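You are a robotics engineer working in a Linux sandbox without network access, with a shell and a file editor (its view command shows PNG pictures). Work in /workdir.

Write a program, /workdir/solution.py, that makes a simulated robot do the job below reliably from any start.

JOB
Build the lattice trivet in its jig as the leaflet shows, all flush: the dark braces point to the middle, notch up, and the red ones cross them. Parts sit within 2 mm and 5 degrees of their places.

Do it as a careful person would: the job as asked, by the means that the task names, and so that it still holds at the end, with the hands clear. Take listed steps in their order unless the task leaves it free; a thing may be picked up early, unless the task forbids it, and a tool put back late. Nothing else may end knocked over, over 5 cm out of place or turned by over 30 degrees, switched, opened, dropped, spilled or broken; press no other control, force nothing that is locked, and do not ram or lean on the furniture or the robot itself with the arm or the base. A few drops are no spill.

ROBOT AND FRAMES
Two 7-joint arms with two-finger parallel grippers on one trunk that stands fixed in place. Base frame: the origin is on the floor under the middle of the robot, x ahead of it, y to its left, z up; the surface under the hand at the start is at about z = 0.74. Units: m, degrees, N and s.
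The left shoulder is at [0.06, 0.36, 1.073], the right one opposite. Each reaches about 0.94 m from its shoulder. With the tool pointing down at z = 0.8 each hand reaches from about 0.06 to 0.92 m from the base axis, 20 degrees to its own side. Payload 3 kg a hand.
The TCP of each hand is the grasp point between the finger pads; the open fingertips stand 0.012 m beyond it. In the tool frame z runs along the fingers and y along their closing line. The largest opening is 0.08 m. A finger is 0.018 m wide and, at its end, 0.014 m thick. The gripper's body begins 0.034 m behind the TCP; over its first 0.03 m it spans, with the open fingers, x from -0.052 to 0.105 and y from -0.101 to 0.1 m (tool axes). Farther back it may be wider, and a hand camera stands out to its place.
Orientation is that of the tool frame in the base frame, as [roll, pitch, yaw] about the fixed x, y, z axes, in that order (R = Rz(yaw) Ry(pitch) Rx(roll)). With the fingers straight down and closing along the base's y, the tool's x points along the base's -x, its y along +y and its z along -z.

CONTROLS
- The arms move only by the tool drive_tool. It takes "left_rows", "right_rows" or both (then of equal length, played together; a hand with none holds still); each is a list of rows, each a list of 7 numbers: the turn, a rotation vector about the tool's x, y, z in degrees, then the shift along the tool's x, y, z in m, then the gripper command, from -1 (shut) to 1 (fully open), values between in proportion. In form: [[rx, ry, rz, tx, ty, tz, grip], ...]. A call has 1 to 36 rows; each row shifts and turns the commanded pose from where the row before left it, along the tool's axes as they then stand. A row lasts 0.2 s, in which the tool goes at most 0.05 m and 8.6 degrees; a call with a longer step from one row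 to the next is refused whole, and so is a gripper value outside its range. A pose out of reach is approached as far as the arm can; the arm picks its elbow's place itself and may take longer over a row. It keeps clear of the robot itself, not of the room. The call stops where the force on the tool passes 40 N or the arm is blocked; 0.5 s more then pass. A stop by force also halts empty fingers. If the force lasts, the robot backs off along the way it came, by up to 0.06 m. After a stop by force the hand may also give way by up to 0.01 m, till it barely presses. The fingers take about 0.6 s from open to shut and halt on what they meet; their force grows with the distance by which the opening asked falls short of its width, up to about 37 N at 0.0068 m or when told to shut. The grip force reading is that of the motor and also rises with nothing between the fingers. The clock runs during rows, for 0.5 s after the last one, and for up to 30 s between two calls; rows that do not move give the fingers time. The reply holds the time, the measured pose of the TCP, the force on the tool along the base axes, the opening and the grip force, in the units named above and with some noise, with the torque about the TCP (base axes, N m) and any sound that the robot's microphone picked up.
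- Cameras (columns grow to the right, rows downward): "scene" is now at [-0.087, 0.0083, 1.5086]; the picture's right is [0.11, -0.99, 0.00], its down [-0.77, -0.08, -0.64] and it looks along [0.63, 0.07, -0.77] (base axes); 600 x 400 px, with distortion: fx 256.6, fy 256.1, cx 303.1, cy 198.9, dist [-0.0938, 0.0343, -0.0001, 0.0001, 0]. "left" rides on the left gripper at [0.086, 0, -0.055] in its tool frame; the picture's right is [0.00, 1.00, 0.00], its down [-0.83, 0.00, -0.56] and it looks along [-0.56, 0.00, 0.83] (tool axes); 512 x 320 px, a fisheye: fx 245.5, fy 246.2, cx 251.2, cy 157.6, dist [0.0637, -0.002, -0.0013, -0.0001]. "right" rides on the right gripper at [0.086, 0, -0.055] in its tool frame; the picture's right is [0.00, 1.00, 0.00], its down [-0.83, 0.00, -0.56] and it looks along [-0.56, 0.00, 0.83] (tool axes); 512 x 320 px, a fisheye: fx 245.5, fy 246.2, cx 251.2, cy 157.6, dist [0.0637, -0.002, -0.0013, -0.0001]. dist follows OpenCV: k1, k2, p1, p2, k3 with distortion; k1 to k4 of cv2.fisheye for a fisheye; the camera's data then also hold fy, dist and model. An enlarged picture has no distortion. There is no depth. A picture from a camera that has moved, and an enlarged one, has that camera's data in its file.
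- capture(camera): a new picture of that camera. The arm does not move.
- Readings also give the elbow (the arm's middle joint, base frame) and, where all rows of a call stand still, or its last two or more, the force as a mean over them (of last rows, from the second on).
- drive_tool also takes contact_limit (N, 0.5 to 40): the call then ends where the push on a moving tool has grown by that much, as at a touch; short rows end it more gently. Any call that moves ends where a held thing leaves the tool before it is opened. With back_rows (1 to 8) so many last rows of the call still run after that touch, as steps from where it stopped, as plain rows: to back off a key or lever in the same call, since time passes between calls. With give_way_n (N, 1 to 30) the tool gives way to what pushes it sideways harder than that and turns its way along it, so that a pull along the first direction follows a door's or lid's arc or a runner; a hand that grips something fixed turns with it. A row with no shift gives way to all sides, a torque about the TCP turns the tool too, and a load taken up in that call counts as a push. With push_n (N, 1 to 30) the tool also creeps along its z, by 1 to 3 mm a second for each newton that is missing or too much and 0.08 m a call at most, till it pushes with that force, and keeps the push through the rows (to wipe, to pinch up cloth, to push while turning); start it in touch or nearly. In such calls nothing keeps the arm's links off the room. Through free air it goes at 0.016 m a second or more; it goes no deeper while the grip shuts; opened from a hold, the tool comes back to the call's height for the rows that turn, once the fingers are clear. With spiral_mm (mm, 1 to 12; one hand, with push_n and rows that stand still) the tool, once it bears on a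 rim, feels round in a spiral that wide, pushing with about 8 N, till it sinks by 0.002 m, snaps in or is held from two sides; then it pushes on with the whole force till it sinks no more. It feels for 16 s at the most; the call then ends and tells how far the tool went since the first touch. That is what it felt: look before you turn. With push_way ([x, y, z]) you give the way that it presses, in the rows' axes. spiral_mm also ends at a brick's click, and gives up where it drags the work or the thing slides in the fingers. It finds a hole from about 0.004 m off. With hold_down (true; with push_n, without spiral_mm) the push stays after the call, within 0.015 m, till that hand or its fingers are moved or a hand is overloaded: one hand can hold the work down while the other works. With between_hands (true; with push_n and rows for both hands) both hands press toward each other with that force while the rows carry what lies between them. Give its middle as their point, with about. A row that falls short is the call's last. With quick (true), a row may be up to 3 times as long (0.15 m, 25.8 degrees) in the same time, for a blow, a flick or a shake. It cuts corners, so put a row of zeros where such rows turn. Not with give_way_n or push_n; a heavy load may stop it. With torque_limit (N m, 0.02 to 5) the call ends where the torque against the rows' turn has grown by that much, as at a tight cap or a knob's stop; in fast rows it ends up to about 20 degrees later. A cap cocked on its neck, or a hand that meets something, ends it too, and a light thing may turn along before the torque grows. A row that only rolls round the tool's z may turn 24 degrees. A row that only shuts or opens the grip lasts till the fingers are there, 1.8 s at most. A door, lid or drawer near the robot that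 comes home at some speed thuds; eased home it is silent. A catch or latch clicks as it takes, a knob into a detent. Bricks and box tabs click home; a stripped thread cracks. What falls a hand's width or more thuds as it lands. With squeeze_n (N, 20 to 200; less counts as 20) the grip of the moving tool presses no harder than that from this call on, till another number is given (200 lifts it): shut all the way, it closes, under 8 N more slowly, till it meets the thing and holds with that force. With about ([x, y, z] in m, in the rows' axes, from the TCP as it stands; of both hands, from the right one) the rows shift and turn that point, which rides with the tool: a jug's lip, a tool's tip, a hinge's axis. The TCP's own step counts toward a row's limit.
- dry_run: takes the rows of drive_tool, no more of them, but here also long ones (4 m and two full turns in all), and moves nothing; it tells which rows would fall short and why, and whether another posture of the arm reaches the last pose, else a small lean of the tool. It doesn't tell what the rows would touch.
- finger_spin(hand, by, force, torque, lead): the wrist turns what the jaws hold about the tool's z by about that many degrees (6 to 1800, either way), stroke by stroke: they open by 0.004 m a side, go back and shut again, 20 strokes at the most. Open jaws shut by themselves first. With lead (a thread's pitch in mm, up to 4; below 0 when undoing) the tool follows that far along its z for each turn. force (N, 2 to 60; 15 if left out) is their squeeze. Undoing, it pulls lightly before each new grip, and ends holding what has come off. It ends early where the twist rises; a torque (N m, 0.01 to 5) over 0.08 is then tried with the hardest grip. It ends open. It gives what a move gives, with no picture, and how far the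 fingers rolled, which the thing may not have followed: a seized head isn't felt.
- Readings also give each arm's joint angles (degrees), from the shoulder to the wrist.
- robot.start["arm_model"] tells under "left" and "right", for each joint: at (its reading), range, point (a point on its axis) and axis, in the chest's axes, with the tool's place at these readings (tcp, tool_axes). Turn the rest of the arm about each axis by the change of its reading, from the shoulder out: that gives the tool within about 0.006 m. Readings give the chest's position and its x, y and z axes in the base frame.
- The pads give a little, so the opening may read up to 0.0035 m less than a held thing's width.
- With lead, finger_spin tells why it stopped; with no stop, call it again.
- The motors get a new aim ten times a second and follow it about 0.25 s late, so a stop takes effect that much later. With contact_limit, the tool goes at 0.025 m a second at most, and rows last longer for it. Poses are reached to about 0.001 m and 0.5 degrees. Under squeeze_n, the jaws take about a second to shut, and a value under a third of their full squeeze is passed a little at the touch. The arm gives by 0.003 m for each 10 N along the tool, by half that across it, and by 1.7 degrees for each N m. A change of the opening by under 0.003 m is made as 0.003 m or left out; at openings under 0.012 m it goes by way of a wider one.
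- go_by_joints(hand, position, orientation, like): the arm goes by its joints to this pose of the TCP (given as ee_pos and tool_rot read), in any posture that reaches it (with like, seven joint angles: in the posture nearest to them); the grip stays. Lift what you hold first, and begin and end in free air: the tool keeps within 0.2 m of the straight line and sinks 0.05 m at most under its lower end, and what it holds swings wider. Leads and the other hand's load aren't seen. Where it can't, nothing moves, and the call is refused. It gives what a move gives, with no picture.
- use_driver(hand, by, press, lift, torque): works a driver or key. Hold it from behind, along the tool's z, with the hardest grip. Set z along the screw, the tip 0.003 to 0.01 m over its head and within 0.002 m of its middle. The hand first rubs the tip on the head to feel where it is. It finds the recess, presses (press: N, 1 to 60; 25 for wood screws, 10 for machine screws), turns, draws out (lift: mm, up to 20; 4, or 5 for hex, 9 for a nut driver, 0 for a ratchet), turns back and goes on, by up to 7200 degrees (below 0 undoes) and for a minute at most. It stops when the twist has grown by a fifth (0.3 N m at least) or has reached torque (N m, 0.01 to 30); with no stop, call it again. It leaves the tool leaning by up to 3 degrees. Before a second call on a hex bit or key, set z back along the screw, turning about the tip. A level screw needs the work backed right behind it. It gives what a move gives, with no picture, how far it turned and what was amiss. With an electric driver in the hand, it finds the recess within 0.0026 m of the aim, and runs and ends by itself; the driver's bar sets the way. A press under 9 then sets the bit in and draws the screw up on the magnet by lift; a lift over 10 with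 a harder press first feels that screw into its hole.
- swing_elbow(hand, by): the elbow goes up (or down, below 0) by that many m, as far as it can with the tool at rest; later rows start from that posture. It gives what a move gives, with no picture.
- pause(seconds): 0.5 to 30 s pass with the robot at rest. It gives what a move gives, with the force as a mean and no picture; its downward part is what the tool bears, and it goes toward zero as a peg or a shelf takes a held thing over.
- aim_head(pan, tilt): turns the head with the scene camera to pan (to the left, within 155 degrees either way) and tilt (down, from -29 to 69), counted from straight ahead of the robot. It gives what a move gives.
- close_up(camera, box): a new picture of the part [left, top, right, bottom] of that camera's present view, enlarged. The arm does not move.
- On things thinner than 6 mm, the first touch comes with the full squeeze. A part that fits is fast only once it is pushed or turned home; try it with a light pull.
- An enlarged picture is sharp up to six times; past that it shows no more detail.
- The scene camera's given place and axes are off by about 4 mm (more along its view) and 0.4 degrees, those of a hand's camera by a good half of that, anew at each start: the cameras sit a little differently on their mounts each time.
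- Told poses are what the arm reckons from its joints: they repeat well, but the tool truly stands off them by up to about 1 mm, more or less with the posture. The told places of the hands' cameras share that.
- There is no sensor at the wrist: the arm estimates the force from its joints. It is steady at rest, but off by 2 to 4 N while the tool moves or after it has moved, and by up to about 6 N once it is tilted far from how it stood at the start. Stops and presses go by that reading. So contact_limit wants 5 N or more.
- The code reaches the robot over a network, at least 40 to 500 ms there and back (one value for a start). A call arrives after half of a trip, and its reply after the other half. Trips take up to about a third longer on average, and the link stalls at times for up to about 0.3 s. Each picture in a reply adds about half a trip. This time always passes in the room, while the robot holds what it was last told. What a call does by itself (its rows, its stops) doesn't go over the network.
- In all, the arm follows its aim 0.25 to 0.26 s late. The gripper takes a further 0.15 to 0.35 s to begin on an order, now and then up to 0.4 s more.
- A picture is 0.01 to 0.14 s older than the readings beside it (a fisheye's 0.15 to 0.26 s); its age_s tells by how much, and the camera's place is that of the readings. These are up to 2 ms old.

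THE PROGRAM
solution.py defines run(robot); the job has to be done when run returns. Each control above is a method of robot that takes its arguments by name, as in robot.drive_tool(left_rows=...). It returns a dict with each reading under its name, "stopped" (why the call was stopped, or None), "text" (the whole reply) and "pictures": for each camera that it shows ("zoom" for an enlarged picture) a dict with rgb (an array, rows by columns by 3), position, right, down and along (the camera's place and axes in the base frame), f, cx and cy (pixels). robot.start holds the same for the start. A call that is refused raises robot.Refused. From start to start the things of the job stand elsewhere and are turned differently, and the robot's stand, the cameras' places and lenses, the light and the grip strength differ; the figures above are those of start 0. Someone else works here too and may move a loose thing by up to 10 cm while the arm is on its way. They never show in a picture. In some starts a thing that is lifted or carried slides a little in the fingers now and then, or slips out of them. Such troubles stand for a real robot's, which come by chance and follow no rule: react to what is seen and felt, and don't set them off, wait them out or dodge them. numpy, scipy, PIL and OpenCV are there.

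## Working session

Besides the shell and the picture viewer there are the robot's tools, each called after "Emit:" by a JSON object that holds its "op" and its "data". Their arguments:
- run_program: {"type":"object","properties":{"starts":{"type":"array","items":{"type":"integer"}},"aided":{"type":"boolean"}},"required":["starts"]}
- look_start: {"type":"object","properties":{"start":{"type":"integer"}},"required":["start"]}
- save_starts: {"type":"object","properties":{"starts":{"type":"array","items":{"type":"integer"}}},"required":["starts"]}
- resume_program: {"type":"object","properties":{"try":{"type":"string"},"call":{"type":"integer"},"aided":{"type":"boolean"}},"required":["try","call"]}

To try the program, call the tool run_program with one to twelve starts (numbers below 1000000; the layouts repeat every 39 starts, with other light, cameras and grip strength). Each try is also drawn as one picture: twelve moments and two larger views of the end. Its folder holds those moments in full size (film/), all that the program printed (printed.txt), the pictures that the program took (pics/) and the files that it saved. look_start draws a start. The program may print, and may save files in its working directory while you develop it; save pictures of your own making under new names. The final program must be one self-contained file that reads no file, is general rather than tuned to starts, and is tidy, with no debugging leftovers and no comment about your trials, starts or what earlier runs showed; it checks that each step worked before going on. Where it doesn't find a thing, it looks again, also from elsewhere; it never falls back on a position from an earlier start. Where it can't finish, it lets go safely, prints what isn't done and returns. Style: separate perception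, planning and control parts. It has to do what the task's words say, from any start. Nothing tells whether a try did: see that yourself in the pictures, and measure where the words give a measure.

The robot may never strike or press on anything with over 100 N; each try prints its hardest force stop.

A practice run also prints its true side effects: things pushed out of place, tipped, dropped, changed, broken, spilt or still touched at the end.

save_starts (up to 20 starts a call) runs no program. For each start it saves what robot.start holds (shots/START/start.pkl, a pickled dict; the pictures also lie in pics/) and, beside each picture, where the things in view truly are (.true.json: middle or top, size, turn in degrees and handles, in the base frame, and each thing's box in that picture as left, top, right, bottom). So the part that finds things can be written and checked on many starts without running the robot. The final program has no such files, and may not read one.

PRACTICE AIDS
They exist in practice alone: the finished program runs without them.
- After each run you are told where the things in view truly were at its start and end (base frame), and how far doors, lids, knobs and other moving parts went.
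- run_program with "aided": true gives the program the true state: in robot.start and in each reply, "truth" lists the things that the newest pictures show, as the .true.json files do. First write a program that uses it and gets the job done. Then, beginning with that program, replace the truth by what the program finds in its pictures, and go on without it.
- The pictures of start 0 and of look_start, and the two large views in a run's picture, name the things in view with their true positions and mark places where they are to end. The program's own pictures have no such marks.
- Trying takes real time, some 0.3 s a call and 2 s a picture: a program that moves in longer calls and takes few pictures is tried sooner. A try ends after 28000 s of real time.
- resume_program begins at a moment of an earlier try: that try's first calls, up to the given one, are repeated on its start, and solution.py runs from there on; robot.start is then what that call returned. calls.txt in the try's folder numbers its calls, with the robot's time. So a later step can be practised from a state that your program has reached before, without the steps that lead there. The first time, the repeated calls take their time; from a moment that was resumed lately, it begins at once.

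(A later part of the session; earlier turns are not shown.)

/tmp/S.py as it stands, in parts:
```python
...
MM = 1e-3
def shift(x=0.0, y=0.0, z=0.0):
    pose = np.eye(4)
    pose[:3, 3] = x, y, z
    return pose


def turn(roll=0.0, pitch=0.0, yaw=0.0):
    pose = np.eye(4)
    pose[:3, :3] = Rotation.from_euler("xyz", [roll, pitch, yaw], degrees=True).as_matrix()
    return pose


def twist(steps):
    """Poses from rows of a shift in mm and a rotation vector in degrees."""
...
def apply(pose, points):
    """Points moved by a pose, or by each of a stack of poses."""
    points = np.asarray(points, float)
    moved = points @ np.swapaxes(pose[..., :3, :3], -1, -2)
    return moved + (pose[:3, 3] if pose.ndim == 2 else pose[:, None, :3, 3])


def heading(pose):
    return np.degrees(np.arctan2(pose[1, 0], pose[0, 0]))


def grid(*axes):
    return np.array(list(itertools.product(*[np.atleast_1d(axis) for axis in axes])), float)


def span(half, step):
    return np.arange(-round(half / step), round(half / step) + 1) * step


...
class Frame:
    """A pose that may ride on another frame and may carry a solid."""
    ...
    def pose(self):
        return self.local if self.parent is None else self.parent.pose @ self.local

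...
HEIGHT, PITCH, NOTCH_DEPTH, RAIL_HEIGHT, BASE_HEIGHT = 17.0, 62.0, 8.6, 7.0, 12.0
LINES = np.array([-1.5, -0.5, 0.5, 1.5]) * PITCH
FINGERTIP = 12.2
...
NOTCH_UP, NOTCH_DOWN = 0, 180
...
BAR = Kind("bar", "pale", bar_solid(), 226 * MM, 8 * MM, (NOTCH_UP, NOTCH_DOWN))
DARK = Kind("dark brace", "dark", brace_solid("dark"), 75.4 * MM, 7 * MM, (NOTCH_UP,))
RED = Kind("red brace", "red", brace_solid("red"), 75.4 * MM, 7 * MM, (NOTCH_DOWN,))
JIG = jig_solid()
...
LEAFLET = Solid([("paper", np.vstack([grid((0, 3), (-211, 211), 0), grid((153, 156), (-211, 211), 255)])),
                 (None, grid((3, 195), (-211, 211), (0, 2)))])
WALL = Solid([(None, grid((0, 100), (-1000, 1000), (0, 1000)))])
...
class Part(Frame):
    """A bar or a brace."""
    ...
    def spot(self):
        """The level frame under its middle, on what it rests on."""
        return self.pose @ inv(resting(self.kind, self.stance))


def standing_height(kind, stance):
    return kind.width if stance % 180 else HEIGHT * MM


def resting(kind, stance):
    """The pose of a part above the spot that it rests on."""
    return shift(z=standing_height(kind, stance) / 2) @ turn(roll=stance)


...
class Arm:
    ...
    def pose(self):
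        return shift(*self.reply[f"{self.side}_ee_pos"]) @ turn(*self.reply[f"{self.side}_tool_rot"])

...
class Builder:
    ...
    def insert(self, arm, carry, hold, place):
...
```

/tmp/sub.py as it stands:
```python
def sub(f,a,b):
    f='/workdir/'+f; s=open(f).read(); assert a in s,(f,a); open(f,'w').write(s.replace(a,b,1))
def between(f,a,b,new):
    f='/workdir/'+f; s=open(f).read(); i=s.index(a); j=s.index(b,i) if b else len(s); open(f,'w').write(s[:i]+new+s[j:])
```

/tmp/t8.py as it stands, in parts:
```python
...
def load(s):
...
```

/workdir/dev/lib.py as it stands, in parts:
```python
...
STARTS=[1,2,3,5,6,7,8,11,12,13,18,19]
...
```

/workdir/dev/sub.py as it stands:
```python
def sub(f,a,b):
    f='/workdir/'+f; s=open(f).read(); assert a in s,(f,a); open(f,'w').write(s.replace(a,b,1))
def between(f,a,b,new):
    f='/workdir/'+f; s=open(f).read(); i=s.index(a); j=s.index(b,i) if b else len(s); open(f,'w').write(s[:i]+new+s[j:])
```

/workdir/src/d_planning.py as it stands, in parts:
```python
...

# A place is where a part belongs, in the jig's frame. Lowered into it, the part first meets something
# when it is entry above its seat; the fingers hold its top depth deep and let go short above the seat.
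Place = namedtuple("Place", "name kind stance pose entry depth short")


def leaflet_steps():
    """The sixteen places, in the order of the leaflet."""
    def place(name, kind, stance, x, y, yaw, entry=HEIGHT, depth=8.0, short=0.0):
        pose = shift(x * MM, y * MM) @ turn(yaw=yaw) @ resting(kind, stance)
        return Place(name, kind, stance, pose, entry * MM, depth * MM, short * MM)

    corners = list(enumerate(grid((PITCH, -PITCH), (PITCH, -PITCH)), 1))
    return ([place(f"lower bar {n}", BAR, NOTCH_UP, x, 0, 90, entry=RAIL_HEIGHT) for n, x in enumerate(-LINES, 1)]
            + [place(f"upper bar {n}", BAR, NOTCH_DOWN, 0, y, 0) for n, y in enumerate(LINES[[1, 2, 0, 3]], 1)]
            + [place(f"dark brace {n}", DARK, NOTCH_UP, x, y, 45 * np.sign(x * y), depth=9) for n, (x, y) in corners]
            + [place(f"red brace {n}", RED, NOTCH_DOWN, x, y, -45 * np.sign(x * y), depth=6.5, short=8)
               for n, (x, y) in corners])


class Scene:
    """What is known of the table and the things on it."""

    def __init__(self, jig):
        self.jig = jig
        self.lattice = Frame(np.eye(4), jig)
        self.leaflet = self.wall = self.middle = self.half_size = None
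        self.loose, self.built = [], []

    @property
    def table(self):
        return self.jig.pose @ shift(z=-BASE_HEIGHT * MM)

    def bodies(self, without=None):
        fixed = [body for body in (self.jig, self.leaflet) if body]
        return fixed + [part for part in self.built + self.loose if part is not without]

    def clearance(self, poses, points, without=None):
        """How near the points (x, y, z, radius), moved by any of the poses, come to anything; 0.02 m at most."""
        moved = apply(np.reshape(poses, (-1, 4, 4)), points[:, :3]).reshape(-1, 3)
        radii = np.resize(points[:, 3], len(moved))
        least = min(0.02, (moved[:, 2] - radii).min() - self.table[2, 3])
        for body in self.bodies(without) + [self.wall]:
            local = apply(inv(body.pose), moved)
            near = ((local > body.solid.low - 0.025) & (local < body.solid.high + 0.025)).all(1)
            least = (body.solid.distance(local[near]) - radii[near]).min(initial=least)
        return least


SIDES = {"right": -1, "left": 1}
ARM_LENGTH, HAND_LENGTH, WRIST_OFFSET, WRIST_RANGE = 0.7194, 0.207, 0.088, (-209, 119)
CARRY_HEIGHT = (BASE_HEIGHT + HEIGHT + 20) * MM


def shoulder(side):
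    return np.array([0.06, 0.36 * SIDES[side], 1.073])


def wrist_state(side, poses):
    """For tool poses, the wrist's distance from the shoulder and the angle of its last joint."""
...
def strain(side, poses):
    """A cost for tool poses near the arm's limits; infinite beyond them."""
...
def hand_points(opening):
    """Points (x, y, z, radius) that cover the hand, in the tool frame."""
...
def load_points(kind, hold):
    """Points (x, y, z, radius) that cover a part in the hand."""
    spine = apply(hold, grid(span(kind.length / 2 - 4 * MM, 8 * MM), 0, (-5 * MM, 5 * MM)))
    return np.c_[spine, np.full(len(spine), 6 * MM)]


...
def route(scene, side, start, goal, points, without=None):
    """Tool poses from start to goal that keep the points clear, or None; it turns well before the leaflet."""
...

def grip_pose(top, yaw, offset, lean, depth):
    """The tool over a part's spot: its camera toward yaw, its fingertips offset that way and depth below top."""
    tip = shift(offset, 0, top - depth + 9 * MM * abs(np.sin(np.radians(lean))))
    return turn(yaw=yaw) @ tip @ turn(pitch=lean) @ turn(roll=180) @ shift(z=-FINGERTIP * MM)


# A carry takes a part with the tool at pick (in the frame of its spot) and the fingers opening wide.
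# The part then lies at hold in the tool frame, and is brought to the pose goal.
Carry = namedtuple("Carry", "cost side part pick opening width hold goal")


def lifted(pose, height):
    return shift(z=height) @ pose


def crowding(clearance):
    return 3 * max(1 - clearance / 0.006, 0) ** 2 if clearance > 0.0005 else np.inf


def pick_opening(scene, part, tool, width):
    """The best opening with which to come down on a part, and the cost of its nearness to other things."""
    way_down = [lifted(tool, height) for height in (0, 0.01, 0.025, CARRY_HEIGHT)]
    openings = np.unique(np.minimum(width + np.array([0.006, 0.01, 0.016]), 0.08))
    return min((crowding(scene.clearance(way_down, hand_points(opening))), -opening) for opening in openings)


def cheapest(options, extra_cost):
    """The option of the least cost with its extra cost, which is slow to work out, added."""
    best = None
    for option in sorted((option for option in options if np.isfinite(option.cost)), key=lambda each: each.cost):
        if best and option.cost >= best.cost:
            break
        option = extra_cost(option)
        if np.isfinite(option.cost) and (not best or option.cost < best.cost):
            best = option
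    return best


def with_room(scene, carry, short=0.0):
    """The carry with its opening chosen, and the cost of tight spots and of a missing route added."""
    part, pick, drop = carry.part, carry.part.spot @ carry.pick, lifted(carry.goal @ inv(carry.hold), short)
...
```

```bash
cd /workdir; python3 - <<'EOF'
exec(open('/workdir/dev/sub.py').read())
between('src/d_planning.py','# A place is where','class Scene:','''# A place is where a part belongs, in the jig's frame. Lowered into it, the part first meets something
# when it is entry above its seat.
Place = namedtuple("Place", "name kind stance pose entry")


def leaflet_steps():
    """The sixteen places, in the order of the leaflet."""
    def place(name, kind, stance, x, y, yaw, entry=HEIGHT):
        return Place(name, kind, stance, shift(x * MM, y * MM) @ turn(yaw=yaw) @ resting(kind, stance), entry * MM)

    corners = list(enumerate(grid((PITCH, -PITCH), (PITCH, -PITCH)), 1))
    return ([place(f"lower bar {n}", BAR, NOTCH_UP, x, 0, 90, RAIL_HEIGHT) for n, x in enumerate(-LINES, 1)]
            + [place(f"upper bar {n}", BAR, NOTCH_DOWN, 0, y, 0) for n, y in enumerate(LINES[[1, 2, 0, 3]], 1)]
            + [place(f"dark brace {n}", DARK, NOTCH_UP, x, y, 45 * np.sign(x * y)) for n, (x, y) in corners]
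            + [place(f"red brace {n}", RED, NOTCH_DOWN, x, y, -45 * np.sign(x * y)) for n, (x, y) in corners])


''')
sub('src/d_planning.py','''        self.loose, self.built = [], []
''','''        self.loose, self.built = [], {}
''')
sub('src/d_planning.py','for part in self.built + self.loose if','for part in [*self.built.values(), *self.loose] if')
between('src/d_planning.py','def grip_pose(',None,'''def grip_pose(top, yaw, offset, lean, depth):
    """The tool over a spot: its camera toward yaw, its fingertips offset that way and depth below top."""
    tip = shift(offset, 0, top - depth + 9 * MM * abs(np.sin(np.radians(lean))))
    return turn(yaw=yaw) @ tip @ turn(pitch=lean) @ turn(roll=180) @ shift(z=-FINGERTIP * MM)


def lifted(pose, height):
    return shift(z=height) @ pose


def aloft(scene, tool, points):
    """The tool pose, raised till all the points pass well over the lattice."""
    lowest = (apply(tool, points[:, :3])[:, 2] - points[:, 3]).min()
    return lifted(tool, max(scene.table[2, 3] + CARRY_HEIGHT - lowest, 0))


def crowding(clearance):
    return 3 * max(1 - clearance / 0.006, 0) ** 2 if clearance > 0.0005 else np.inf


def cheapest(options, finish, most=400):
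    """The cheapest option after finish, which is slow, has completed it and added to its cost."""
    best = None
    for option in sorted((option for option in options if np.isfinite(option.cost)), key=lambda each: each.cost)[:most]:
        if best and option.cost >= best.cost - 0.2:
            break
        option = finish(option)
        if np.isfinite(option.cost) and (not best or option.cost < best.cost):
            best = option
    return best


# A carry takes a part with the tool at pick, in the frame of the part's spot, and the fingers opening wide.
# The part then lies at hold in the tool frame and is brought to the pose goal.
Carry = namedtuple("Carry", "cost side part pick opening hold goal")


def loaded_points(kind, hold):
    return np.vstack([hand_points(held_width(kind, hold)), load_points(kind, hold)])


def held_width(kind, hold):
    return kind.width if abs(hold[1, 1]) > 0.7 else HEIGHT * MM


def with_pick(scene, carry):
    """The carry with the opening that leaves most room on the way down, and the cost of that room."""
    part, tool = carry.part, carry.part.spot @ carry.pick
    way_down = [lifted(tool, height) for height in (0, 0.01, 0.025, CARRY_HEIGHT)]
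    skew = np.arccos(min(abs(carry.pick[1, 1]), 1))
    least = held_width(part.kind, carry.hold) / np.cos(skew) + 0.02 * np.tan(skew)
    cost, opening = min((crowding(scene.clearance(way_down, hand_points(least + play))), -least - play)
                        for play in (0.006, 0.01, 0.016))
    if skew > 0.1:
        cost += crowding(scene.clearance(lifted(tool, 0.02), load_points(part.kind, carry.hold), without=part))
    return carry._replace(cost=carry.cost + cost, opening=-opening)


def has_route(scene, side, kind, hold, start, goal, without=None):
    points = loaded_points(kind, hold)
    return route(scene, side, aloft(scene, start, points), aloft(scene, goal, points), points, without) is not None


def release_height(scene, kind, tool, without=None):
    """The cost and the height of the best moment to let go, for a tool pose that would seat its part."""
    points = hand_points(kind.width + RELEASE_PLAY)
    return min((crowding(scene.clearance(lifted(tool, height), points, without)) + 150 * height, height)
               for height in (0, 0.004, 0.008, 0.01, 0.012))


def seat_pose(scene, place, flip, roll):
    """A part's pose in its place, rolled a little about the line where it enters."""
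    pivot = place.pose @ turn(roll=-place.stance) @ shift(z=place.entry - HEIGHT * MM / 2)
    return scene.lattice.pose @ pivot @ turn(yaw=flip) @ turn(roll=roll) @ inv(pivot) @ place.pose


def entry_poses(seat, place, end):
    """Poses of a part from just over its place into it. A brace finds a corner with one end first."""
    if place.kind is BAR:
        return [lifted(seat, place.entry + 3 * MM)]
    toe = seat @ turn(roll=-place.stance) @ shift(end * place.kind.length / 2, 0, -HEIGHT * MM / 2)
    steps = ((-1.5, 3, 4), (-1.5, 0.3, 4), (-1.5, -2.3, 4), (0.9, -2.3, 4), (0.9, -2.3, 4), (0.9, -2.4, 2), (0.9, -2.5, 0),
             (0, -4.5, 0))
    return [lifted(toe @ shift(end * x * MM) @ turn(pitch=end * pitch) @ inv(toe) @ seat, place.entry + z * MM)
            for x, z, pitch in steps]


def plan_placing(scene, parts, place):
    """The best carry that takes one of the parts straight to its place, or None."""
    kind, options = place.kind, []
    offset = PITCH * MM if kind is BAR else 0.0
    rolls = (0, 3, -3, 6, -6) if place.entry < HEIGHT * MM else (0,)
    for end, lean in grid((0, 180), span(21, 7)):
        pick = grip_pose(HEIGHT * MM, end, offset, lean, GRIP_DEPTH)
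        hold = inv(pick) @ resting(kind, place.stance)
        for side, flip, roll in itertools.product(SIDES, (0, 180), rolls):
            goal = seat_pose(scene, place, flip, roll)
            cost = (lean / 10) ** 2 + abs(roll) / 3 + strain(side, goal @ inv(hold))
            options += [Carry(cost + strain(side, part.spot @ pick) + 0.5 * norm(part.pose[:3, 3] - shoulder(side)),
                              side, part, pick, None, hold, goal) for part in parts if np.isfinite(cost)]

    def finish(carry):
        part, tool = carry.part, carry.goal @ inv(carry.hold)
        carry = with_pick(scene, carry)
        cost = carry.cost + release_height(scene, kind, tool, part)[0]
        if np.isinf(cost) or not has_route(scene, carry.side, kind, carry.hold, part.spot @ carry.pick, tool, part):
            cost = np.inf
        return carry._replace(cost=cost)

    return cheapest(options, finish)


def free_spots(scene, kind, without=None):
    """Spots on the table where a part can stand well apart from everything."""
    steps = grid(span(scene.half_size[0], 0.05), span(scene.half_size[1], 0.05), 0, 0, 0, np.arange(0, 360, 30))
    spots = scene.middle @ twist(steps * [1 / MM, 1 / MM, 1, 1, 1, 1])
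    spines = apply(spots, grid(span(kind.length / 2, 0.02), 0, 0.01))
    free = (np.abs(apply(inv(scene.middle), spines)[..., :2]) < scene.half_size - 0.07).all((1, 2))
    free &= spines[..., 0].max(1) < scene.leaflet.pose[0, 3] - 0.05
    for body in scene.bodies(without):
        local = apply(inv(body.pose), spines)
        outside = np.maximum(np.maximum(body.solid.low - local, local - body.solid.high), 0)
        free &= norm(outside, axis=2).min(1) > 0.04
    return spots[free]


def with_spot(scene, carry, stance, start, spots, suits=lambda part: True):
    """The carry with a goal on one of the spots, near the tool pose start, where the part suits."""
    side, kind, hold = carry.side, carry.part.kind, carry.hold
    goals = spots @ resting(kind, stance)
    tools = goals @ inv(hold)
    costs = (strain(side, tools) + 2 * norm(tools[:, :3, 3] - start[:3, 3], axis=1)
             + 8 * np.maximum(norm(tools[:, :2, 3] - shoulder(side)[:2], axis=1) - 0.55, 0)
             + 8 * np.maximum(0.38 - tools[:, 0, 3], 0))
    points = hand_points(held_width(kind, hold) + 2 * RELEASE_PLAY)
    for index in np.argsort(costs)[:np.isfinite(costs).sum()]:
        if (suits(Part(kind, goals[index])) and scene.clearance(tools[index], points, carry.part) > 0.001
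                and has_route(scene, side, kind, hold, start, tools[index], carry.part)):
            return carry._replace(cost=carry.cost + costs[index], goal=goals[index])
    return carry._replace(cost=np.inf)


def any_grips(part, leans):
    """Carries, still without a goal, that take a part anywhere along it; a skew grip turns it as it shuts."""
    kind, top, carries = part.kind, standing_height(part.kind, part.stance), []
    offsets = span(0.093, 0.031) if kind is BAR else span(0.024, 0.024)
    for end, offset, lean in grid((0, 180), offsets, leans):
        square = grip_pose(top, end, offset, lean, min(top - 2 * MM, 12 * MM))
        hold = inv(square) @ resting(kind, part.stance)
        point = turn(yaw=end) @ shift(offset)
        for skew, side in itertools.product(span(45, 15), SIDES):
            pick = point @ turn(yaw=skew) @ inv(point) @ square
            cost = (lean / 25) ** 2 + (skew / 20) ** 2 + (offset / kind.length * 2) ** 2
            carries.append(Carry(cost + strain(side, part.spot @ pick), side, part, pick, None, hold, None))
    return carries


def plan_fetching(scene, parts, place):
    """The best carry that brings one of the parts to a spot from which it can be placed, or None."""
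    def finish(carry):
        def placeable(moved):
            sides = {side for side in SIDES if norm(moved.pose[:2, 3] - shoulder(side)[:2]) < 0.7}
            return bool(sides & placers) and plan_placing(scene, [moved], place) is not None

        carry = with_pick(scene, carry)
        if np.isinf(carry.cost):
            return carry
        spots = free_spots(scene, place.kind, carry.part)
        return with_spot(scene, carry, place.stance, carry.part.spot @ carry.pick, spots, placeable)

    placers = set(SIDES)
    return cheapest([carry for part in parts for carry in any_grips(part, (-44, -36, -24, -12, 0, 12, 22))], finish)


Press = namedtuple("Press", "cost side tool")


def plan_pressing(scene, spot, side):
    """The best way to put shut fingertips on a spot, with the given hand if it can."""
    options = []
    for each, (yaw, lean) in itertools.product(SIDES, grid(np.arange(0, 360, 15), span(24, 8))):
        tool = spot @ grip_pose(0, yaw, -9 * MM * np.sign(lean), lean, 0)
        stretch, roll = wrist_state(each, tool)
        options.append(Press((lean / 8) ** 2 + 3 * (each != side) + strain(each, tool) + abs(roll + 45) / 300, each, tool))
    points = hand_points(0)
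    points = points[points[:, 2] < -0.015]
    return cheapest(options, lambda press: press._replace(cost=press.cost + crowding(scene.clearance(press.tool, points))))
''')
sub('src/d_planning.py','CARRY_HEIGHT = (BASE_HEIGHT + HEIGHT + 20) * MM\n','CARRY_HEIGHT = (BASE_HEIGHT + HEIGHT + 20) * MM\nGRIP_DEPTH, RELEASE_PLAY = 8.5 * MM, 6 * MM\n')
EOF
cat > /tmp/t5.py <<'EOF'
import sys; sys.path.insert(0,'/workdir/dev')
from lib import *
K={k.name:k for k in(BAR,DARK,RED)}
def scene_of(s):
    j,lf,E,P=pickle.load(open(f'/workdir/dev/layout{s}.pkl','rb'))
    d=shift(round((j[0,3]-.025)/.05)*.05+.025-j[0,3],round((j[1,3]-.035)/.05)*.05+.035-j[1,3],.752-j[2,3])
    sc=Scene(Frame(d@j,solid=JIG)); sc.leaflet=Frame(d@lf,solid=LEAFLET); sc.wall=Frame(sc.table@shift(.356),solid=WALL)
    sc.middle=sc.table@shift((.356-.433)/2,0); sc.half_size=np.array([.395,.6])-.02
    sc.loose=[Part(K[n],d@p) for n,p in P]
    for p in sc.loose:
        if p.stance%180: p.local=p.spot@resting(p.kind,0)
    return sc
def eul(T): return Rotation.from_matrix(T[:3,:3]).as_euler('xyz',degrees=True).round().astype(int).tolist()
if __name__=='__main__':
  for s in [int(a) for a in sys.argv[1:]] or STARTS:
    sc=scene_of(s); out=[]; t=time.time(); notes=[]
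    for pl in leaflet_steps():
        parts=[p for p in sc.loose if p.kind is pl.kind and p.stance==pl.stance]
        c=plan_placing(sc,parts,pl); tag=''
        if not c and parts:
            t0=time.time(); f=plan_fetching(sc,parts,pl)
            if f:
                notes.append(f'   {pl.name} {f.side} {f.cost:.1f} at {(f.part.pose[:2,3]*1e3).round()} pick {eul(f.pick)} {(f.pick[:2,3]*1e3).round()} to {(f.goal[:2,3]*1e3).round()} {time.time()-t0:.1f}s')
                f.part.local=f.goal; c=plan_placing(sc,[f.part],pl); tag='F'
        if c: sc.loose.remove(c.part); out.append(f'{tag}{c.side[0]}{c.cost:.1f}')
        else: out.append('--')
        sc.built[pl.name]=Part(pl.kind,pl.pose,sc.lattice)
    print(s,' '.join(out),round(time.time()-t,1),[(p.kind.name,(p.pose[:2,3]*1e3).round().tolist(),round(heading(p.pose))) for p in sc.loose]); print('\n'.join(notes))
EOF
timeout 550 python3 /tmp/t5.py 1 2 3 5 6 7 12 13 19
```

```text
1 l0.3 r0.3 r0.3 r0.4 l0.3 l0.4 l1.0 l1.2 r2.6 r0.4 Fr0.3 -- l2.6 l2.7 l2.7 l2.7 5.5 [('dark brace', [937.0, -281.0], -64)]
   dark brace 3 right 1.9 at [ 798. -167.] pick [180, 12, 165] [-26.   1.] to [ 588. -215.] 0.6s
2 r0.3 r0.3 r0.3 Fr0.3 l0.3 l0.3 l0.9 l0.9 r0.4 r0.4 r0.4 r0.4 l2.6 l2.6 l2.7 l2.7 6.0 []
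   lower bar 4 right 4.0 at [ 885. -304.] pick [180, -24, 30] [-4. -2.] to [ 584. -315.] 1.5s
3 r0.3 r0.3 r0.3 r0.4 l0.4 l0.3 l1.0 l1.0 r0.4 r0.5 r0.4 r2.8 l2.6 l2.6 l2.7 l2.7 5.6 []

5 l2.6 r0.3 r0.3 r0.4 l0.4 l0.4 l1.0 l1.0 r7.5 r2.4 r1.0 r7.3 l2.6 Fr9.0 l2.7 l2.7 5.2 []
   red brace 2 left 0.4 at [726. 392.] pick [180, 0, 180] [-0. -0.] to [587. 286.] 2.6s
6 r0.3 r0.3 r0.3 r0.3 l0.3 l0.4 l1.0 l1.9 r0.4 r0.4 r1.7 Fr0.3 l2.6 l2.7 l2.7 l2.7 5.8 []
   dark brace 4 right 4.0 at [ 876. -287.] pick [180, 22, -150] [-28.  -2.] to [ 636. -315.] 0.5s
7 l2.3 r0.3 r0.4 r0.4 l0.4 l0.5 l1.7 l1.0 r7.5 r2.4 r1.1 Fr0.3 l2.6 Fr7.2 l2.7 l3.2 3.8 []
   dark brace 4 right 8.2 at [ 919. -275.] pick [180, -36, 45] [-29.  -5.] to [ 587. -315.] 0.4s
   red brace 2 left 0.3 at [682. 373.] pick [180, 0, 0] [0. 0.] to [586. 285.] 1.2s
12 r1.4 r0.3 r0.3 r0.4 l0.4 l0.4 r1.1 l1.0 r1.7 r0.4 r1.4 r3.1 l4.1 Fr5.9 l2.7 l2.7 3.5 []
   red brace 2 left 0.3 at [667. 339.] pick [180, 0, 180] [-0. -0.] to [587. 285.] 1.0s
13 r0.3 r0.3 r0.3 r0.9 l0.3 l0.4 l2.9 l1.0 r0.3 r0.4 r0.4 r0.4 l2.6 l2.6 l2.7 l2.7 5.6 []

19 l1.0 l0.4 r0.4 r0.4 l0.4 l0.4 l1.0 l1.0 Fl0.7 Fl7.5 r8.6 Fr0.3 l2.7 l4.8 l2.7 Fl2.6 4.0 []
   dark brace 1 right 0.5 at [ 800. -138.] pick [180, 0, 0] [0. 0.] to [ 587. -215.] 0.9s
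   dark brace 2 right 0.6 at [ 809. -393.] pick [180, 0, 180] [-0. -0.] to [ 588. -315.] 0.5s
   dark brace 4 right 5.7 at [ 897. -182.] pick [180, -44, -15] [-32.   2.] to [ 588. -315.] 0.1s
   red brace 4 left 1.8 at [920. 360.] pick [180, 22, 180] [-29.   0.] to [586. 335.] 0.5s
```

```bash
cd /workdir; wc -l src/*.py dev/*.py; cat src/a_geometry.py src/b_vision.py
```

```text
  162 src/a_geometry.py
  191 src/b_vision.py
  201 src/c_finding.py
  320 src/d_planning.py
  130 src/e_control.py
  196 src/f_builder.py
   18 dev/aims.py
   41 dev/collect.py
  103 dev/eng0.py
   34 dev/explore_base.py
   28 dev/hooks.py
   26 dev/lib.py
    6 dev/make.py
   44 dev/meas.py
   11 dev/mont.py
   24 dev/replay.py
    4 dev/sub.py
   58 dev/tail.py
 1597 total
"""Builds the lattice trivet in its jig.

Perception fits models of the jig and the parts to edges in the pictures. Planning picks a hand
and a grip that reach both a part and its place. Control carries the part there, lines it up in
the hand camera, seats it and checks it. Lengths are in m and angles in degrees; poses are 4 x 4.
"""
import itertools
from collections import namedtuple

import cv2
import numpy as np
from numpy.linalg import inv, norm
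from scipy import ndimage
from scipy.spatial import ConvexHull
from scipy.spatial.transform import Rotation

# ------------------------------------------------------------------------------------------------
# Geometry and models
# ------------------------------------------------------------------------------------------------

MM = 1e-3


def shift(x=0.0, y=0.0, z=0.0):
    pose = np.eye(4)
    pose[:3, 3] = x, y, z
    return pose


def turn(roll=0.0, pitch=0.0, yaw=0.0):
    pose = np.eye(4)
    pose[:3, :3] = Rotation.from_euler("xyz", [roll, pitch, yaw], degrees=True).as_matrix()
    return pose


def twist(steps):
    """Poses from rows of a shift in mm and a rotation vector in degrees."""
    steps = np.asarray(steps, float)
    poses = np.tile(np.eye(4), steps.shape[:-1] + (1, 1))
    poses[..., :3, 3] = steps[..., :3] * MM
    poses[..., :3, :3] = Rotation.from_rotvec(steps[..., 3:], degrees=True).as_matrix()
    return poses


def untwist(pose):
    return np.r_[pose[:3, 3] / MM, Rotation.from_matrix(pose[:3, :3]).as_rotvec(degrees=True)]


def apply(pose, points):
    """Points moved by a pose, or by each of a stack of poses."""
    points = np.asarray(points, float)
    moved = points @ np.swapaxes(pose[..., :3, :3], -1, -2)
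    return moved + (pose[:3, 3] if pose.ndim == 2 else pose[:, None, :3, 3])


def heading(pose):
    return np.degrees(np.arctan2(pose[1, 0], pose[0, 0]))


def grid(*axes):
    return np.array(list(itertools.product(*[np.atleast_1d(axis) for axis in axes])), float)


def span(half, step):
    return np.arange(-round(half / step), round(half / step) + 1) * step


class Solid:
    """A shape made of convex pieces, each a material and its corners in mm."""

    def __init__(self, pieces):
        self.materials = [material for material, _ in pieces]
        self.corners = [np.array(corners) * MM for _, corners in pieces]
        hulls = [ConvexHull(corners) for corners in self.corners]
        planes = [np.unique(hull.equations.round(7), axis=0) for hull in hulls]
        most = max(map(len, planes))
        self.planes = np.array([np.resize(piece, (most, 4)) for piece in planes])
        # A face that other pieces of its material stand over, as in a notch, gets half the light.
        alike = [np.vstack([corners for material, corners in pieces if material == own]) for own in self.materials]
        self.light = np.array([1 - 0.5 * (corners * MM @ piece[:, :3].T + piece[:, 3] > MM).any(0)
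                               for corners, piece in zip(alike, self.planes)])
        self.edges = np.array([
            hull.points[np.delete(hull.simplices[face], corner)]
            for hull in hulls for (face, corner), other in np.ndenumerate(hull.neighbors)
            if face < other and hull.equations[face, :3] @ hull.equations[other, :3] < 0.999])
        self.low, self.high = self.edges.min((0, 1)), self.edges.max((0, 1))

    def distance(self, points):
        """How far the points lie outside the shape; never more than the true distance."""
        sides = np.einsum("...k,pqk->...pq", points, self.planes[..., :3]) + self.planes[..., 3]
        return sides.max(-1).min(-1)


class Frame:
    """A pose that may ride on another frame and may carry a solid."""

    def __init__(self, local, parent=None, solid=None):
        self.local, self.parent, self.solid = local, parent, solid

    @property
    def pose(self):
        return self.local if self.parent is None else self.parent.pose @ self.local

    def rides_on(self, other):
        return self is other or (self.parent is not None and self.parent.rides_on(other))


# Sizes in mm. A part has its origin in its middle, x along its length and z toward its notches.
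HEIGHT, PITCH, NOTCH_DEPTH, RAIL_HEIGHT, BASE_HEIGHT = 17.0, 62.0, 8.6, 7.0, 12.0
LINES = np.array([-1.5, -0.5, 0.5, 1.5]) * PITCH
FINGERTIP = 12.2


def notch_wall(x, side, half_width):
    """Corners of a notch's chamfered wall at x, with the wood on the given side of it."""
    top, sides = HEIGHT / 2, (-half_width, half_width)
    return np.vstack([grid(x, sides, (top - NOTCH_DEPTH, top - 1.6)), grid(x + side, sides, top)])


def bar_solid():
    top, bed, sides = HEIGHT / 2, HEIGHT / 2 - NOTCH_DEPTH, (-4, 4)
    starts = [grid(-113, sides, (bed, top))] + [notch_wall(x + 4.2, 1, 4) for x in LINES]
    ends = [notch_wall(x - 4.2, -1, 4) for x in LINES] + [grid(113, sides, (bed, top))]
    teeth = [np.vstack(tooth) for tooth in zip(starts, ends)]
    return Solid([("pale", piece) for piece in [grid((-113, 113), sides, (-top, bed))] + teeth])


def brace_solid(material):
    top, bed, sides = HEIGHT / 2, HEIGHT / 2 - NOTCH_DEPTH, (-3.5, 3.5)
    half = np.vstack([notch_wall(3.7, 1, 3.5), grid(3.7, sides, -top), grid(34.2, sides, (-top, top)),
                      grid(36.4, 0, (-top, top)), grid(37.7, 0, (1.4 - top, top - 1.4))])
    pieces = [half, half * [-1, 1, 1], grid((-3.7, 3.7), sides, (-top, bed))]
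    return Solid([(material, piece) for piece in pieces])


def jig_solid():
    """The jig has its origin in the middle of its floor and its rails along x."""
    pieces = [("blue", grid((-124, 124), (-132, 132), (-BASE_HEIGHT, 0)))]
    teeth = zip(np.r_[-120, LINES + 4.6], np.r_[LINES - 4.6, 120])
    rail = [grid(tooth, (102, 113.6), (0, RAIL_HEIGHT)) for tooth in teeth]
    rail.append(grid((-120, 120), (113.6, 130), (0, RAIL_HEIGHT)))
    return Solid(pieces + [("rail", piece * [1, side, 1]) for piece in rail for side in (1, -1)])


def fingers_solid(opening):
    """The room that the two fingers take up, in the tool frame."""
    y = opening / MM / 2
    pad = grid((-10.5, 10.5), (y, y + 16), (-11, FINGERTIP + 1))
    stem = np.vstack([grid((-11, 11), (y, y + 17), -9), grid((-13, 13), (y, y + 28), -40)])
    return Solid([(None, piece * [1, side, 1]) for piece in (pad, stem) for side in (1, -1)])


NOTCH_UP, NOTCH_DOWN = 0, 180
Kind = namedtuple("Kind", "name colour solid length width stances")
BAR = Kind("bar", "pale", bar_solid(), 226 * MM, 8 * MM, (NOTCH_UP, NOTCH_DOWN))
DARK = Kind("dark brace", "dark", brace_solid("dark"), 75.4 * MM, 7 * MM, (NOTCH_UP,))
RED = Kind("red brace", "red", brace_solid("red"), 75.4 * MM, 7 * MM, (NOTCH_DOWN,))
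JIG = jig_solid()
# The leaflet is a board that leans back over a flat foot; its origin is the middle of its lower edge.
LEAFLET = Solid([("paper", np.vstack([grid((0, 3), (-211, 211), 0), grid((153, 156), (-211, 211), 255)])),
                 (None, grid((3, 195), (-211, 211), (0, 2)))])
WALL = Solid([(None, grid((0, 100), (-1000, 1000), (0, 1000)))])


# ------------------------------------------------------------------------------------------------
# Perception: fitting models to the edges in pictures
# ------------------------------------------------------------------------------------------------

# Colours are compared as tones: log brightness and two weighted log colour ratios.
TONE = np.array([[1 / 3, 1 / 3, 1 / 3], [2.0, -2.0, 0.0], [1.0, 1.0, -2.0]]).T
BLACK_LEVEL = 8.0
COLOURS = {"table": (85, 85, 87), "pale": (165, 150, 115), "rail": (165, 120, 80), "blue": (80, 105, 130),
           "dark": (72, 46, 34), "red": (130, 42, 42), "paper": (195, 193, 195), None: (np.nan,) * 3}
TONES = {name: np.log(np.add(rgb, BLACK_LEVEL) / np.add(COLOURS["table"], BLACK_LEVEL)) @ TONE
         for name, rgb in COLOURS.items()}
SIDE_SHADE = -0.6


def lookup(image, pixels, outside=0.0):
    flat = pixels.reshape(-1, 2).astype(np.float32)
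    table = np.resize(flat, (len(flat) // 1024 + 1, 1024, 2))
    values = cv2.remap(image, table, None, cv2.INTER_LINEAR, borderValue=(outside,) * 4)
    return values.reshape(-1, *image.shape[2:])[:len(flat)].reshape(pixels.shape[:-1] + image.shape[2:])


def camera_pose(picture):
    pose = shift(*picture["position"])
    axes = np.array([picture["right"], picture["down"], picture["along"]]).T
    pose[:3, :3] = Rotation.from_matrix(axes).as_matrix()
    return pose


class View:
    """An enlarged picture, the frame of its camera and what is known to block its sight."""

    def __init__(self, picture, camera, blockers=()):
        self.rgb = picture["rgb"].astype(np.float32) + BLACK_LEVEL
        self.focal, self.centre = picture["f"], np.array([picture["cx"], picture["cy"]])
        self.camera, self.blockers = camera, list(blockers)
        self._tones = {}

    def project(self, points):
        local = apply(inv(self.camera.pose), points)
        return self.focal * local[..., :2] / np.maximum(local[..., 2:], 1e-3) + self.centre

    def shows(self, pixels, margin=0):
        size = np.array(self.rgb.shape[1::-1])
        return ((pixels >= margin) & (pixels <= size - 1 - margin)).all(-1)

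    def tones(self, blur):
        if blur not in self._tones:
            self._tones[blur] = (np.log(cv2.GaussianBlur(self.rgb, (0, 0), blur)) @ TONE).astype(np.float32)
        return self._tones[blur]

    def render(self, pixels, bodies):
        """The depth and the tone that the bodies, on a grey table, would have at these pixels."""
        depth, tone = np.full(len(pixels), np.inf), np.zeros((len(pixels), 3))
        rays = np.c_[(pixels - self.centre) / self.focal, np.ones(len(pixels))]
        for body in bodies + self.blockers:
            solid, seen_from = body.solid, inv(body.pose) @ self.camera.pose
            origin, ways = seen_from[:3, 3], rays @ seen_from[:3, :3].T + 1e-12
            walls = (np.array([solid.low, solid.high])[:, None] - origin) / ways
            near = np.flatnonzero(walls.min(0).max(1) <= walls.max(0).min(1))
            slope = np.einsum("nk,pqk->npq", ways[near], solid.planes[..., :3])
            reach = -(solid.planes[..., :3] @ origin + solid.planes[..., 3]) / slope
            entries = np.where(slope < 0, reach, -np.inf)
            entry, leave = entries.max(2), np.where(slope > 0, reach, np.inf).min(2)
            entry[(entry > leave) | (entry < 0)] = np.inf
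            hit = np.flatnonzero(entry.min(1) < depth[near])
            piece = entry[hit].argmin(1)
            face = piece, entries[hit, piece].argmax(1)
            upward = solid.planes[face][:, :3] @ body.pose[2, :3] * solid.light[face]
            depth[near[hit]] = entry[hit, piece]
            tone[near[hit]] = np.array([TONES[material] for material in solid.materials])[piece]
            tone[near[hit], 0] += SIDE_SHADE * (1 - np.maximum(upward, 0))
        return depth, tone


class Outline:
    """Points on those edges of a body that a view should show, with the change of tone across."""

    def __init__(self, view, body, bodies, spacing=5):
        self.view, self.body = view, body
        edges = body.solid.edges
        ahead = apply(inv(view.camera.pose) @ body.pose, edges)[..., 2]
        size = norm(edges[:, 1] - edges[:, 0], axis=1) * view.focal / np.maximum(ahead.mean(1), 0.05)
        counts = np.ceil(size / spacing).astype(int)
        edge = np.repeat(np.arange(len(edges)), counts)
        share = np.concatenate([(np.arange(count) + 0.5) / count for count in counts])
        along = edges[edge, 1] - edges[edge, 0]
        points = edges[edge, 0] + share[:, None] * along
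        pixels = view.project(apply(body.pose, points))
        tangent = view.project(apply(body.pose, points + along * 1e-3)) - pixels
        across = tangent[:, ::-1] * [1, -1] / (norm(tangent, axis=1, keepdims=True) + 1e-12)
        inside = np.flatnonzero(view.shows(pixels, 6) & (norm(tangent, axis=1) > 3e-3))
        probes = pixels[inside] + np.multiply.outer([-2.5, -0.5, 0.5, 2.5], across[inside])
        depth, tone = view.render(probes.reshape(-1, 2), bodies)
        depth, tone = depth.reshape(4, -1), tone.reshape(4, -1, 3)
        own_depth = apply(inv(view.camera.pose) @ body.pose, points[inside])[:, 2]
        change = tone[2] - tone[1]
        clear = ((depth[1:3].min(0) > own_depth * (1 - 3 / view.focal)) & (norm(change, axis=1) > 0.3)
                 & (norm(tone[0] - tone[1], axis=1) < 0.2) & (norm(tone[3] - tone[2], axis=1) < 0.2))
        keep = inside[clear]
        self.points, self.across = points[keep], across[keep]
        self.change = change[clear] / norm(change[clear], axis=1, keepdims=True)
        # Points on one edge share their errors, so a long edge counts less than its length.
        self.weight = 1 / np.sqrt(1 + np.bincount(edge[keep], minlength=len(edges))[edge[keep]] / 3)

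    def pixels(self):
        return self.view.project(apply(self.body.pose, self.points))

    def measure(self, reach):
        """For each point, how many pixels away the matching edge lies, and how clear that is (0 to 1)."""
        offsets = span(reach + 3.5, 0.5)
        line = self.pixels()[:, None] + offsets[:, None] * self.across[:, None]
        along = (self.across[:, ::-1] * [1, -1])[:, None]
        # The power undoes most of the camera's gamma, which would shift each edge toward its dark side.
        light = sum(lookup(self.view.rgb, line + k * along, 90.0) ** 1.5 for k in (-1.5, 0, 1.5))
        slope = ndimage.gaussian_filter1d(light, 2.0, axis=1, order=1) * 2 / 1.5
        slope /= ndimage.uniform_filter1d(light, 41, axis=1, mode="nearest")
        match = np.einsum("nok,nk->no", slope @ TONE, self.change)
        before, middle, after = match[:, 5:-7], match[:, 6:-6], match[:, 7:-5]
        clarity = np.clip((middle - 0.015) / 0.05, 0, 1) * (middle >= before) * (middle > after)
        nearness = np.exp(-0.5 * (offsets[6:-6] / reach) ** 2)
        best = np.arange(len(match)), (clarity * np.sqrt(np.abs(middle)) * nearness).argmax(1)
        bend = np.minimum(before[best] - 2 * middle[best] + after[best], -1e-9)
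        fraction = np.clip(0.5 * (before[best] - after[best]) / bend, -1, 1)
        return offsets[6:-6][best[1]] + 0.5 * fraction, clarity[best]

    def agreement(self):
        """The share of the outline that the picture bears out, and how much its crosswise edges speak for it."""
        if len(self.points) < 6:
            return 0.0, 0.0
        offset, clarity = self.measure(2.0)
        borne_out = np.minimum(2 * clarity, 1) * np.exp(-(offset / 1.3) ** 2)
        lengthwise = self.view.project(apply(self.body.pose, self.points + [MM, 0, 0])) - self.pixels()
        crosswise = np.abs((lengthwise * self.across).sum(1)) > 0.6 * norm(lengthwise, axis=1)
        return np.average(borne_out, weights=self.weight), (borne_out - 0.5) @ (self.weight * crosswise)

    def slopes(self, frame):
        """How many pixels each point moves across its edge for each mm and degree of a frame."""
        view = self.view
        sign = int(self.body.rides_on(frame)) - int(view.camera.rides_on(frame))
        to_camera = inv(view.camera.pose) @ frame.pose
        local = apply(inv(frame.pose) @ self.body.pose, self.points)
        seen = apply(to_camera, local)
        way = np.c_[self.across, -(self.across * seen[:, :2]).sum(1) / seen[:, 2]] * view.focal / seen[:, 2:]
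        way = way @ to_camera[:3, :3]
        return sign * np.c_[way * MM, np.radians(np.cross(local, way))]


def search(view, body, bodies, frame, steps, blur=1.5):
    """Moves the frame that a body rides on by that one of the steps which suits the picture best."""
    outline = Outline(view, body, bodies, spacing=8)
    if len(outline.points) < 6:
        return
    tones = view.tones(blur)
    pixels = view.project(apply(frame.pose @ twist(steps) @ inv(frame.pose) @ body.pose, outline.points))
    rise = lookup(tones, pixels + blur * outline.across) - lookup(tones, pixels - blur * outline.across)
    match = np.einsum("snk,nk->sn", rise, outline.change) * view.shows(pixels, 2 * blur)
    frame.local = frame.local @ twist(steps[(np.tanh(match / 0.3) @ outline.weight).argmax()])


def fit(views, targets, bodies, doubts, reaches=(5, 3, 2)):
    """Adjusts frames until the edges of the targets lie on those in the views.

    doubts gives, for each frame that may move, how far it may be off: three lengths in mm and three
    angles. A tuple of frames moves as one. Edges are sought within each of the reaches (pixels) in turn.
    """
    groups = [key if isinstance(key, tuple) else (key,) for key in doubts]
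    starts = {frame: frame.local for group in groups for frame in group}
    scale = np.concatenate([np.asarray(doubt, float) for doubt in doubts.values()])
    state = np.zeros(len(scale))
    for reach in reaches:
        outlines = [Outline(view, target, bodies) for view in views for target in targets]
        outlines = [outline for outline in outlines if len(outline.points)]
        if not outlines:
            return
        offset, clarity = np.hstack([outline.measure(reach) for outline in outlines])
        slopes = np.block([[sum(map(outline.slopes, group)) for group in groups] for outline in outlines]) * scale
        weight = clarity * np.concatenate([outline.weight for outline in outlines]) / 0.5 ** 2
        step = np.zeros(len(scale))
        for width in np.geomspace(2 * reach, reach / 2, 8):
            weighted = slopes.T * weight / (1 + ((offset - slopes @ step) / width) ** 2) ** 2
            step = np.linalg.solve(weighted @ slopes + np.eye(len(scale)), weighted @ offset - state)
        state += step
        for group, change in zip(groups, (state * scale).reshape(-1, 6)):
            for frame in group:
                frame.local = starts[frame] @ twist(change)


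def support(view, body, bodies):
    return Outline(view, body, bodies).agreement()[0]
```

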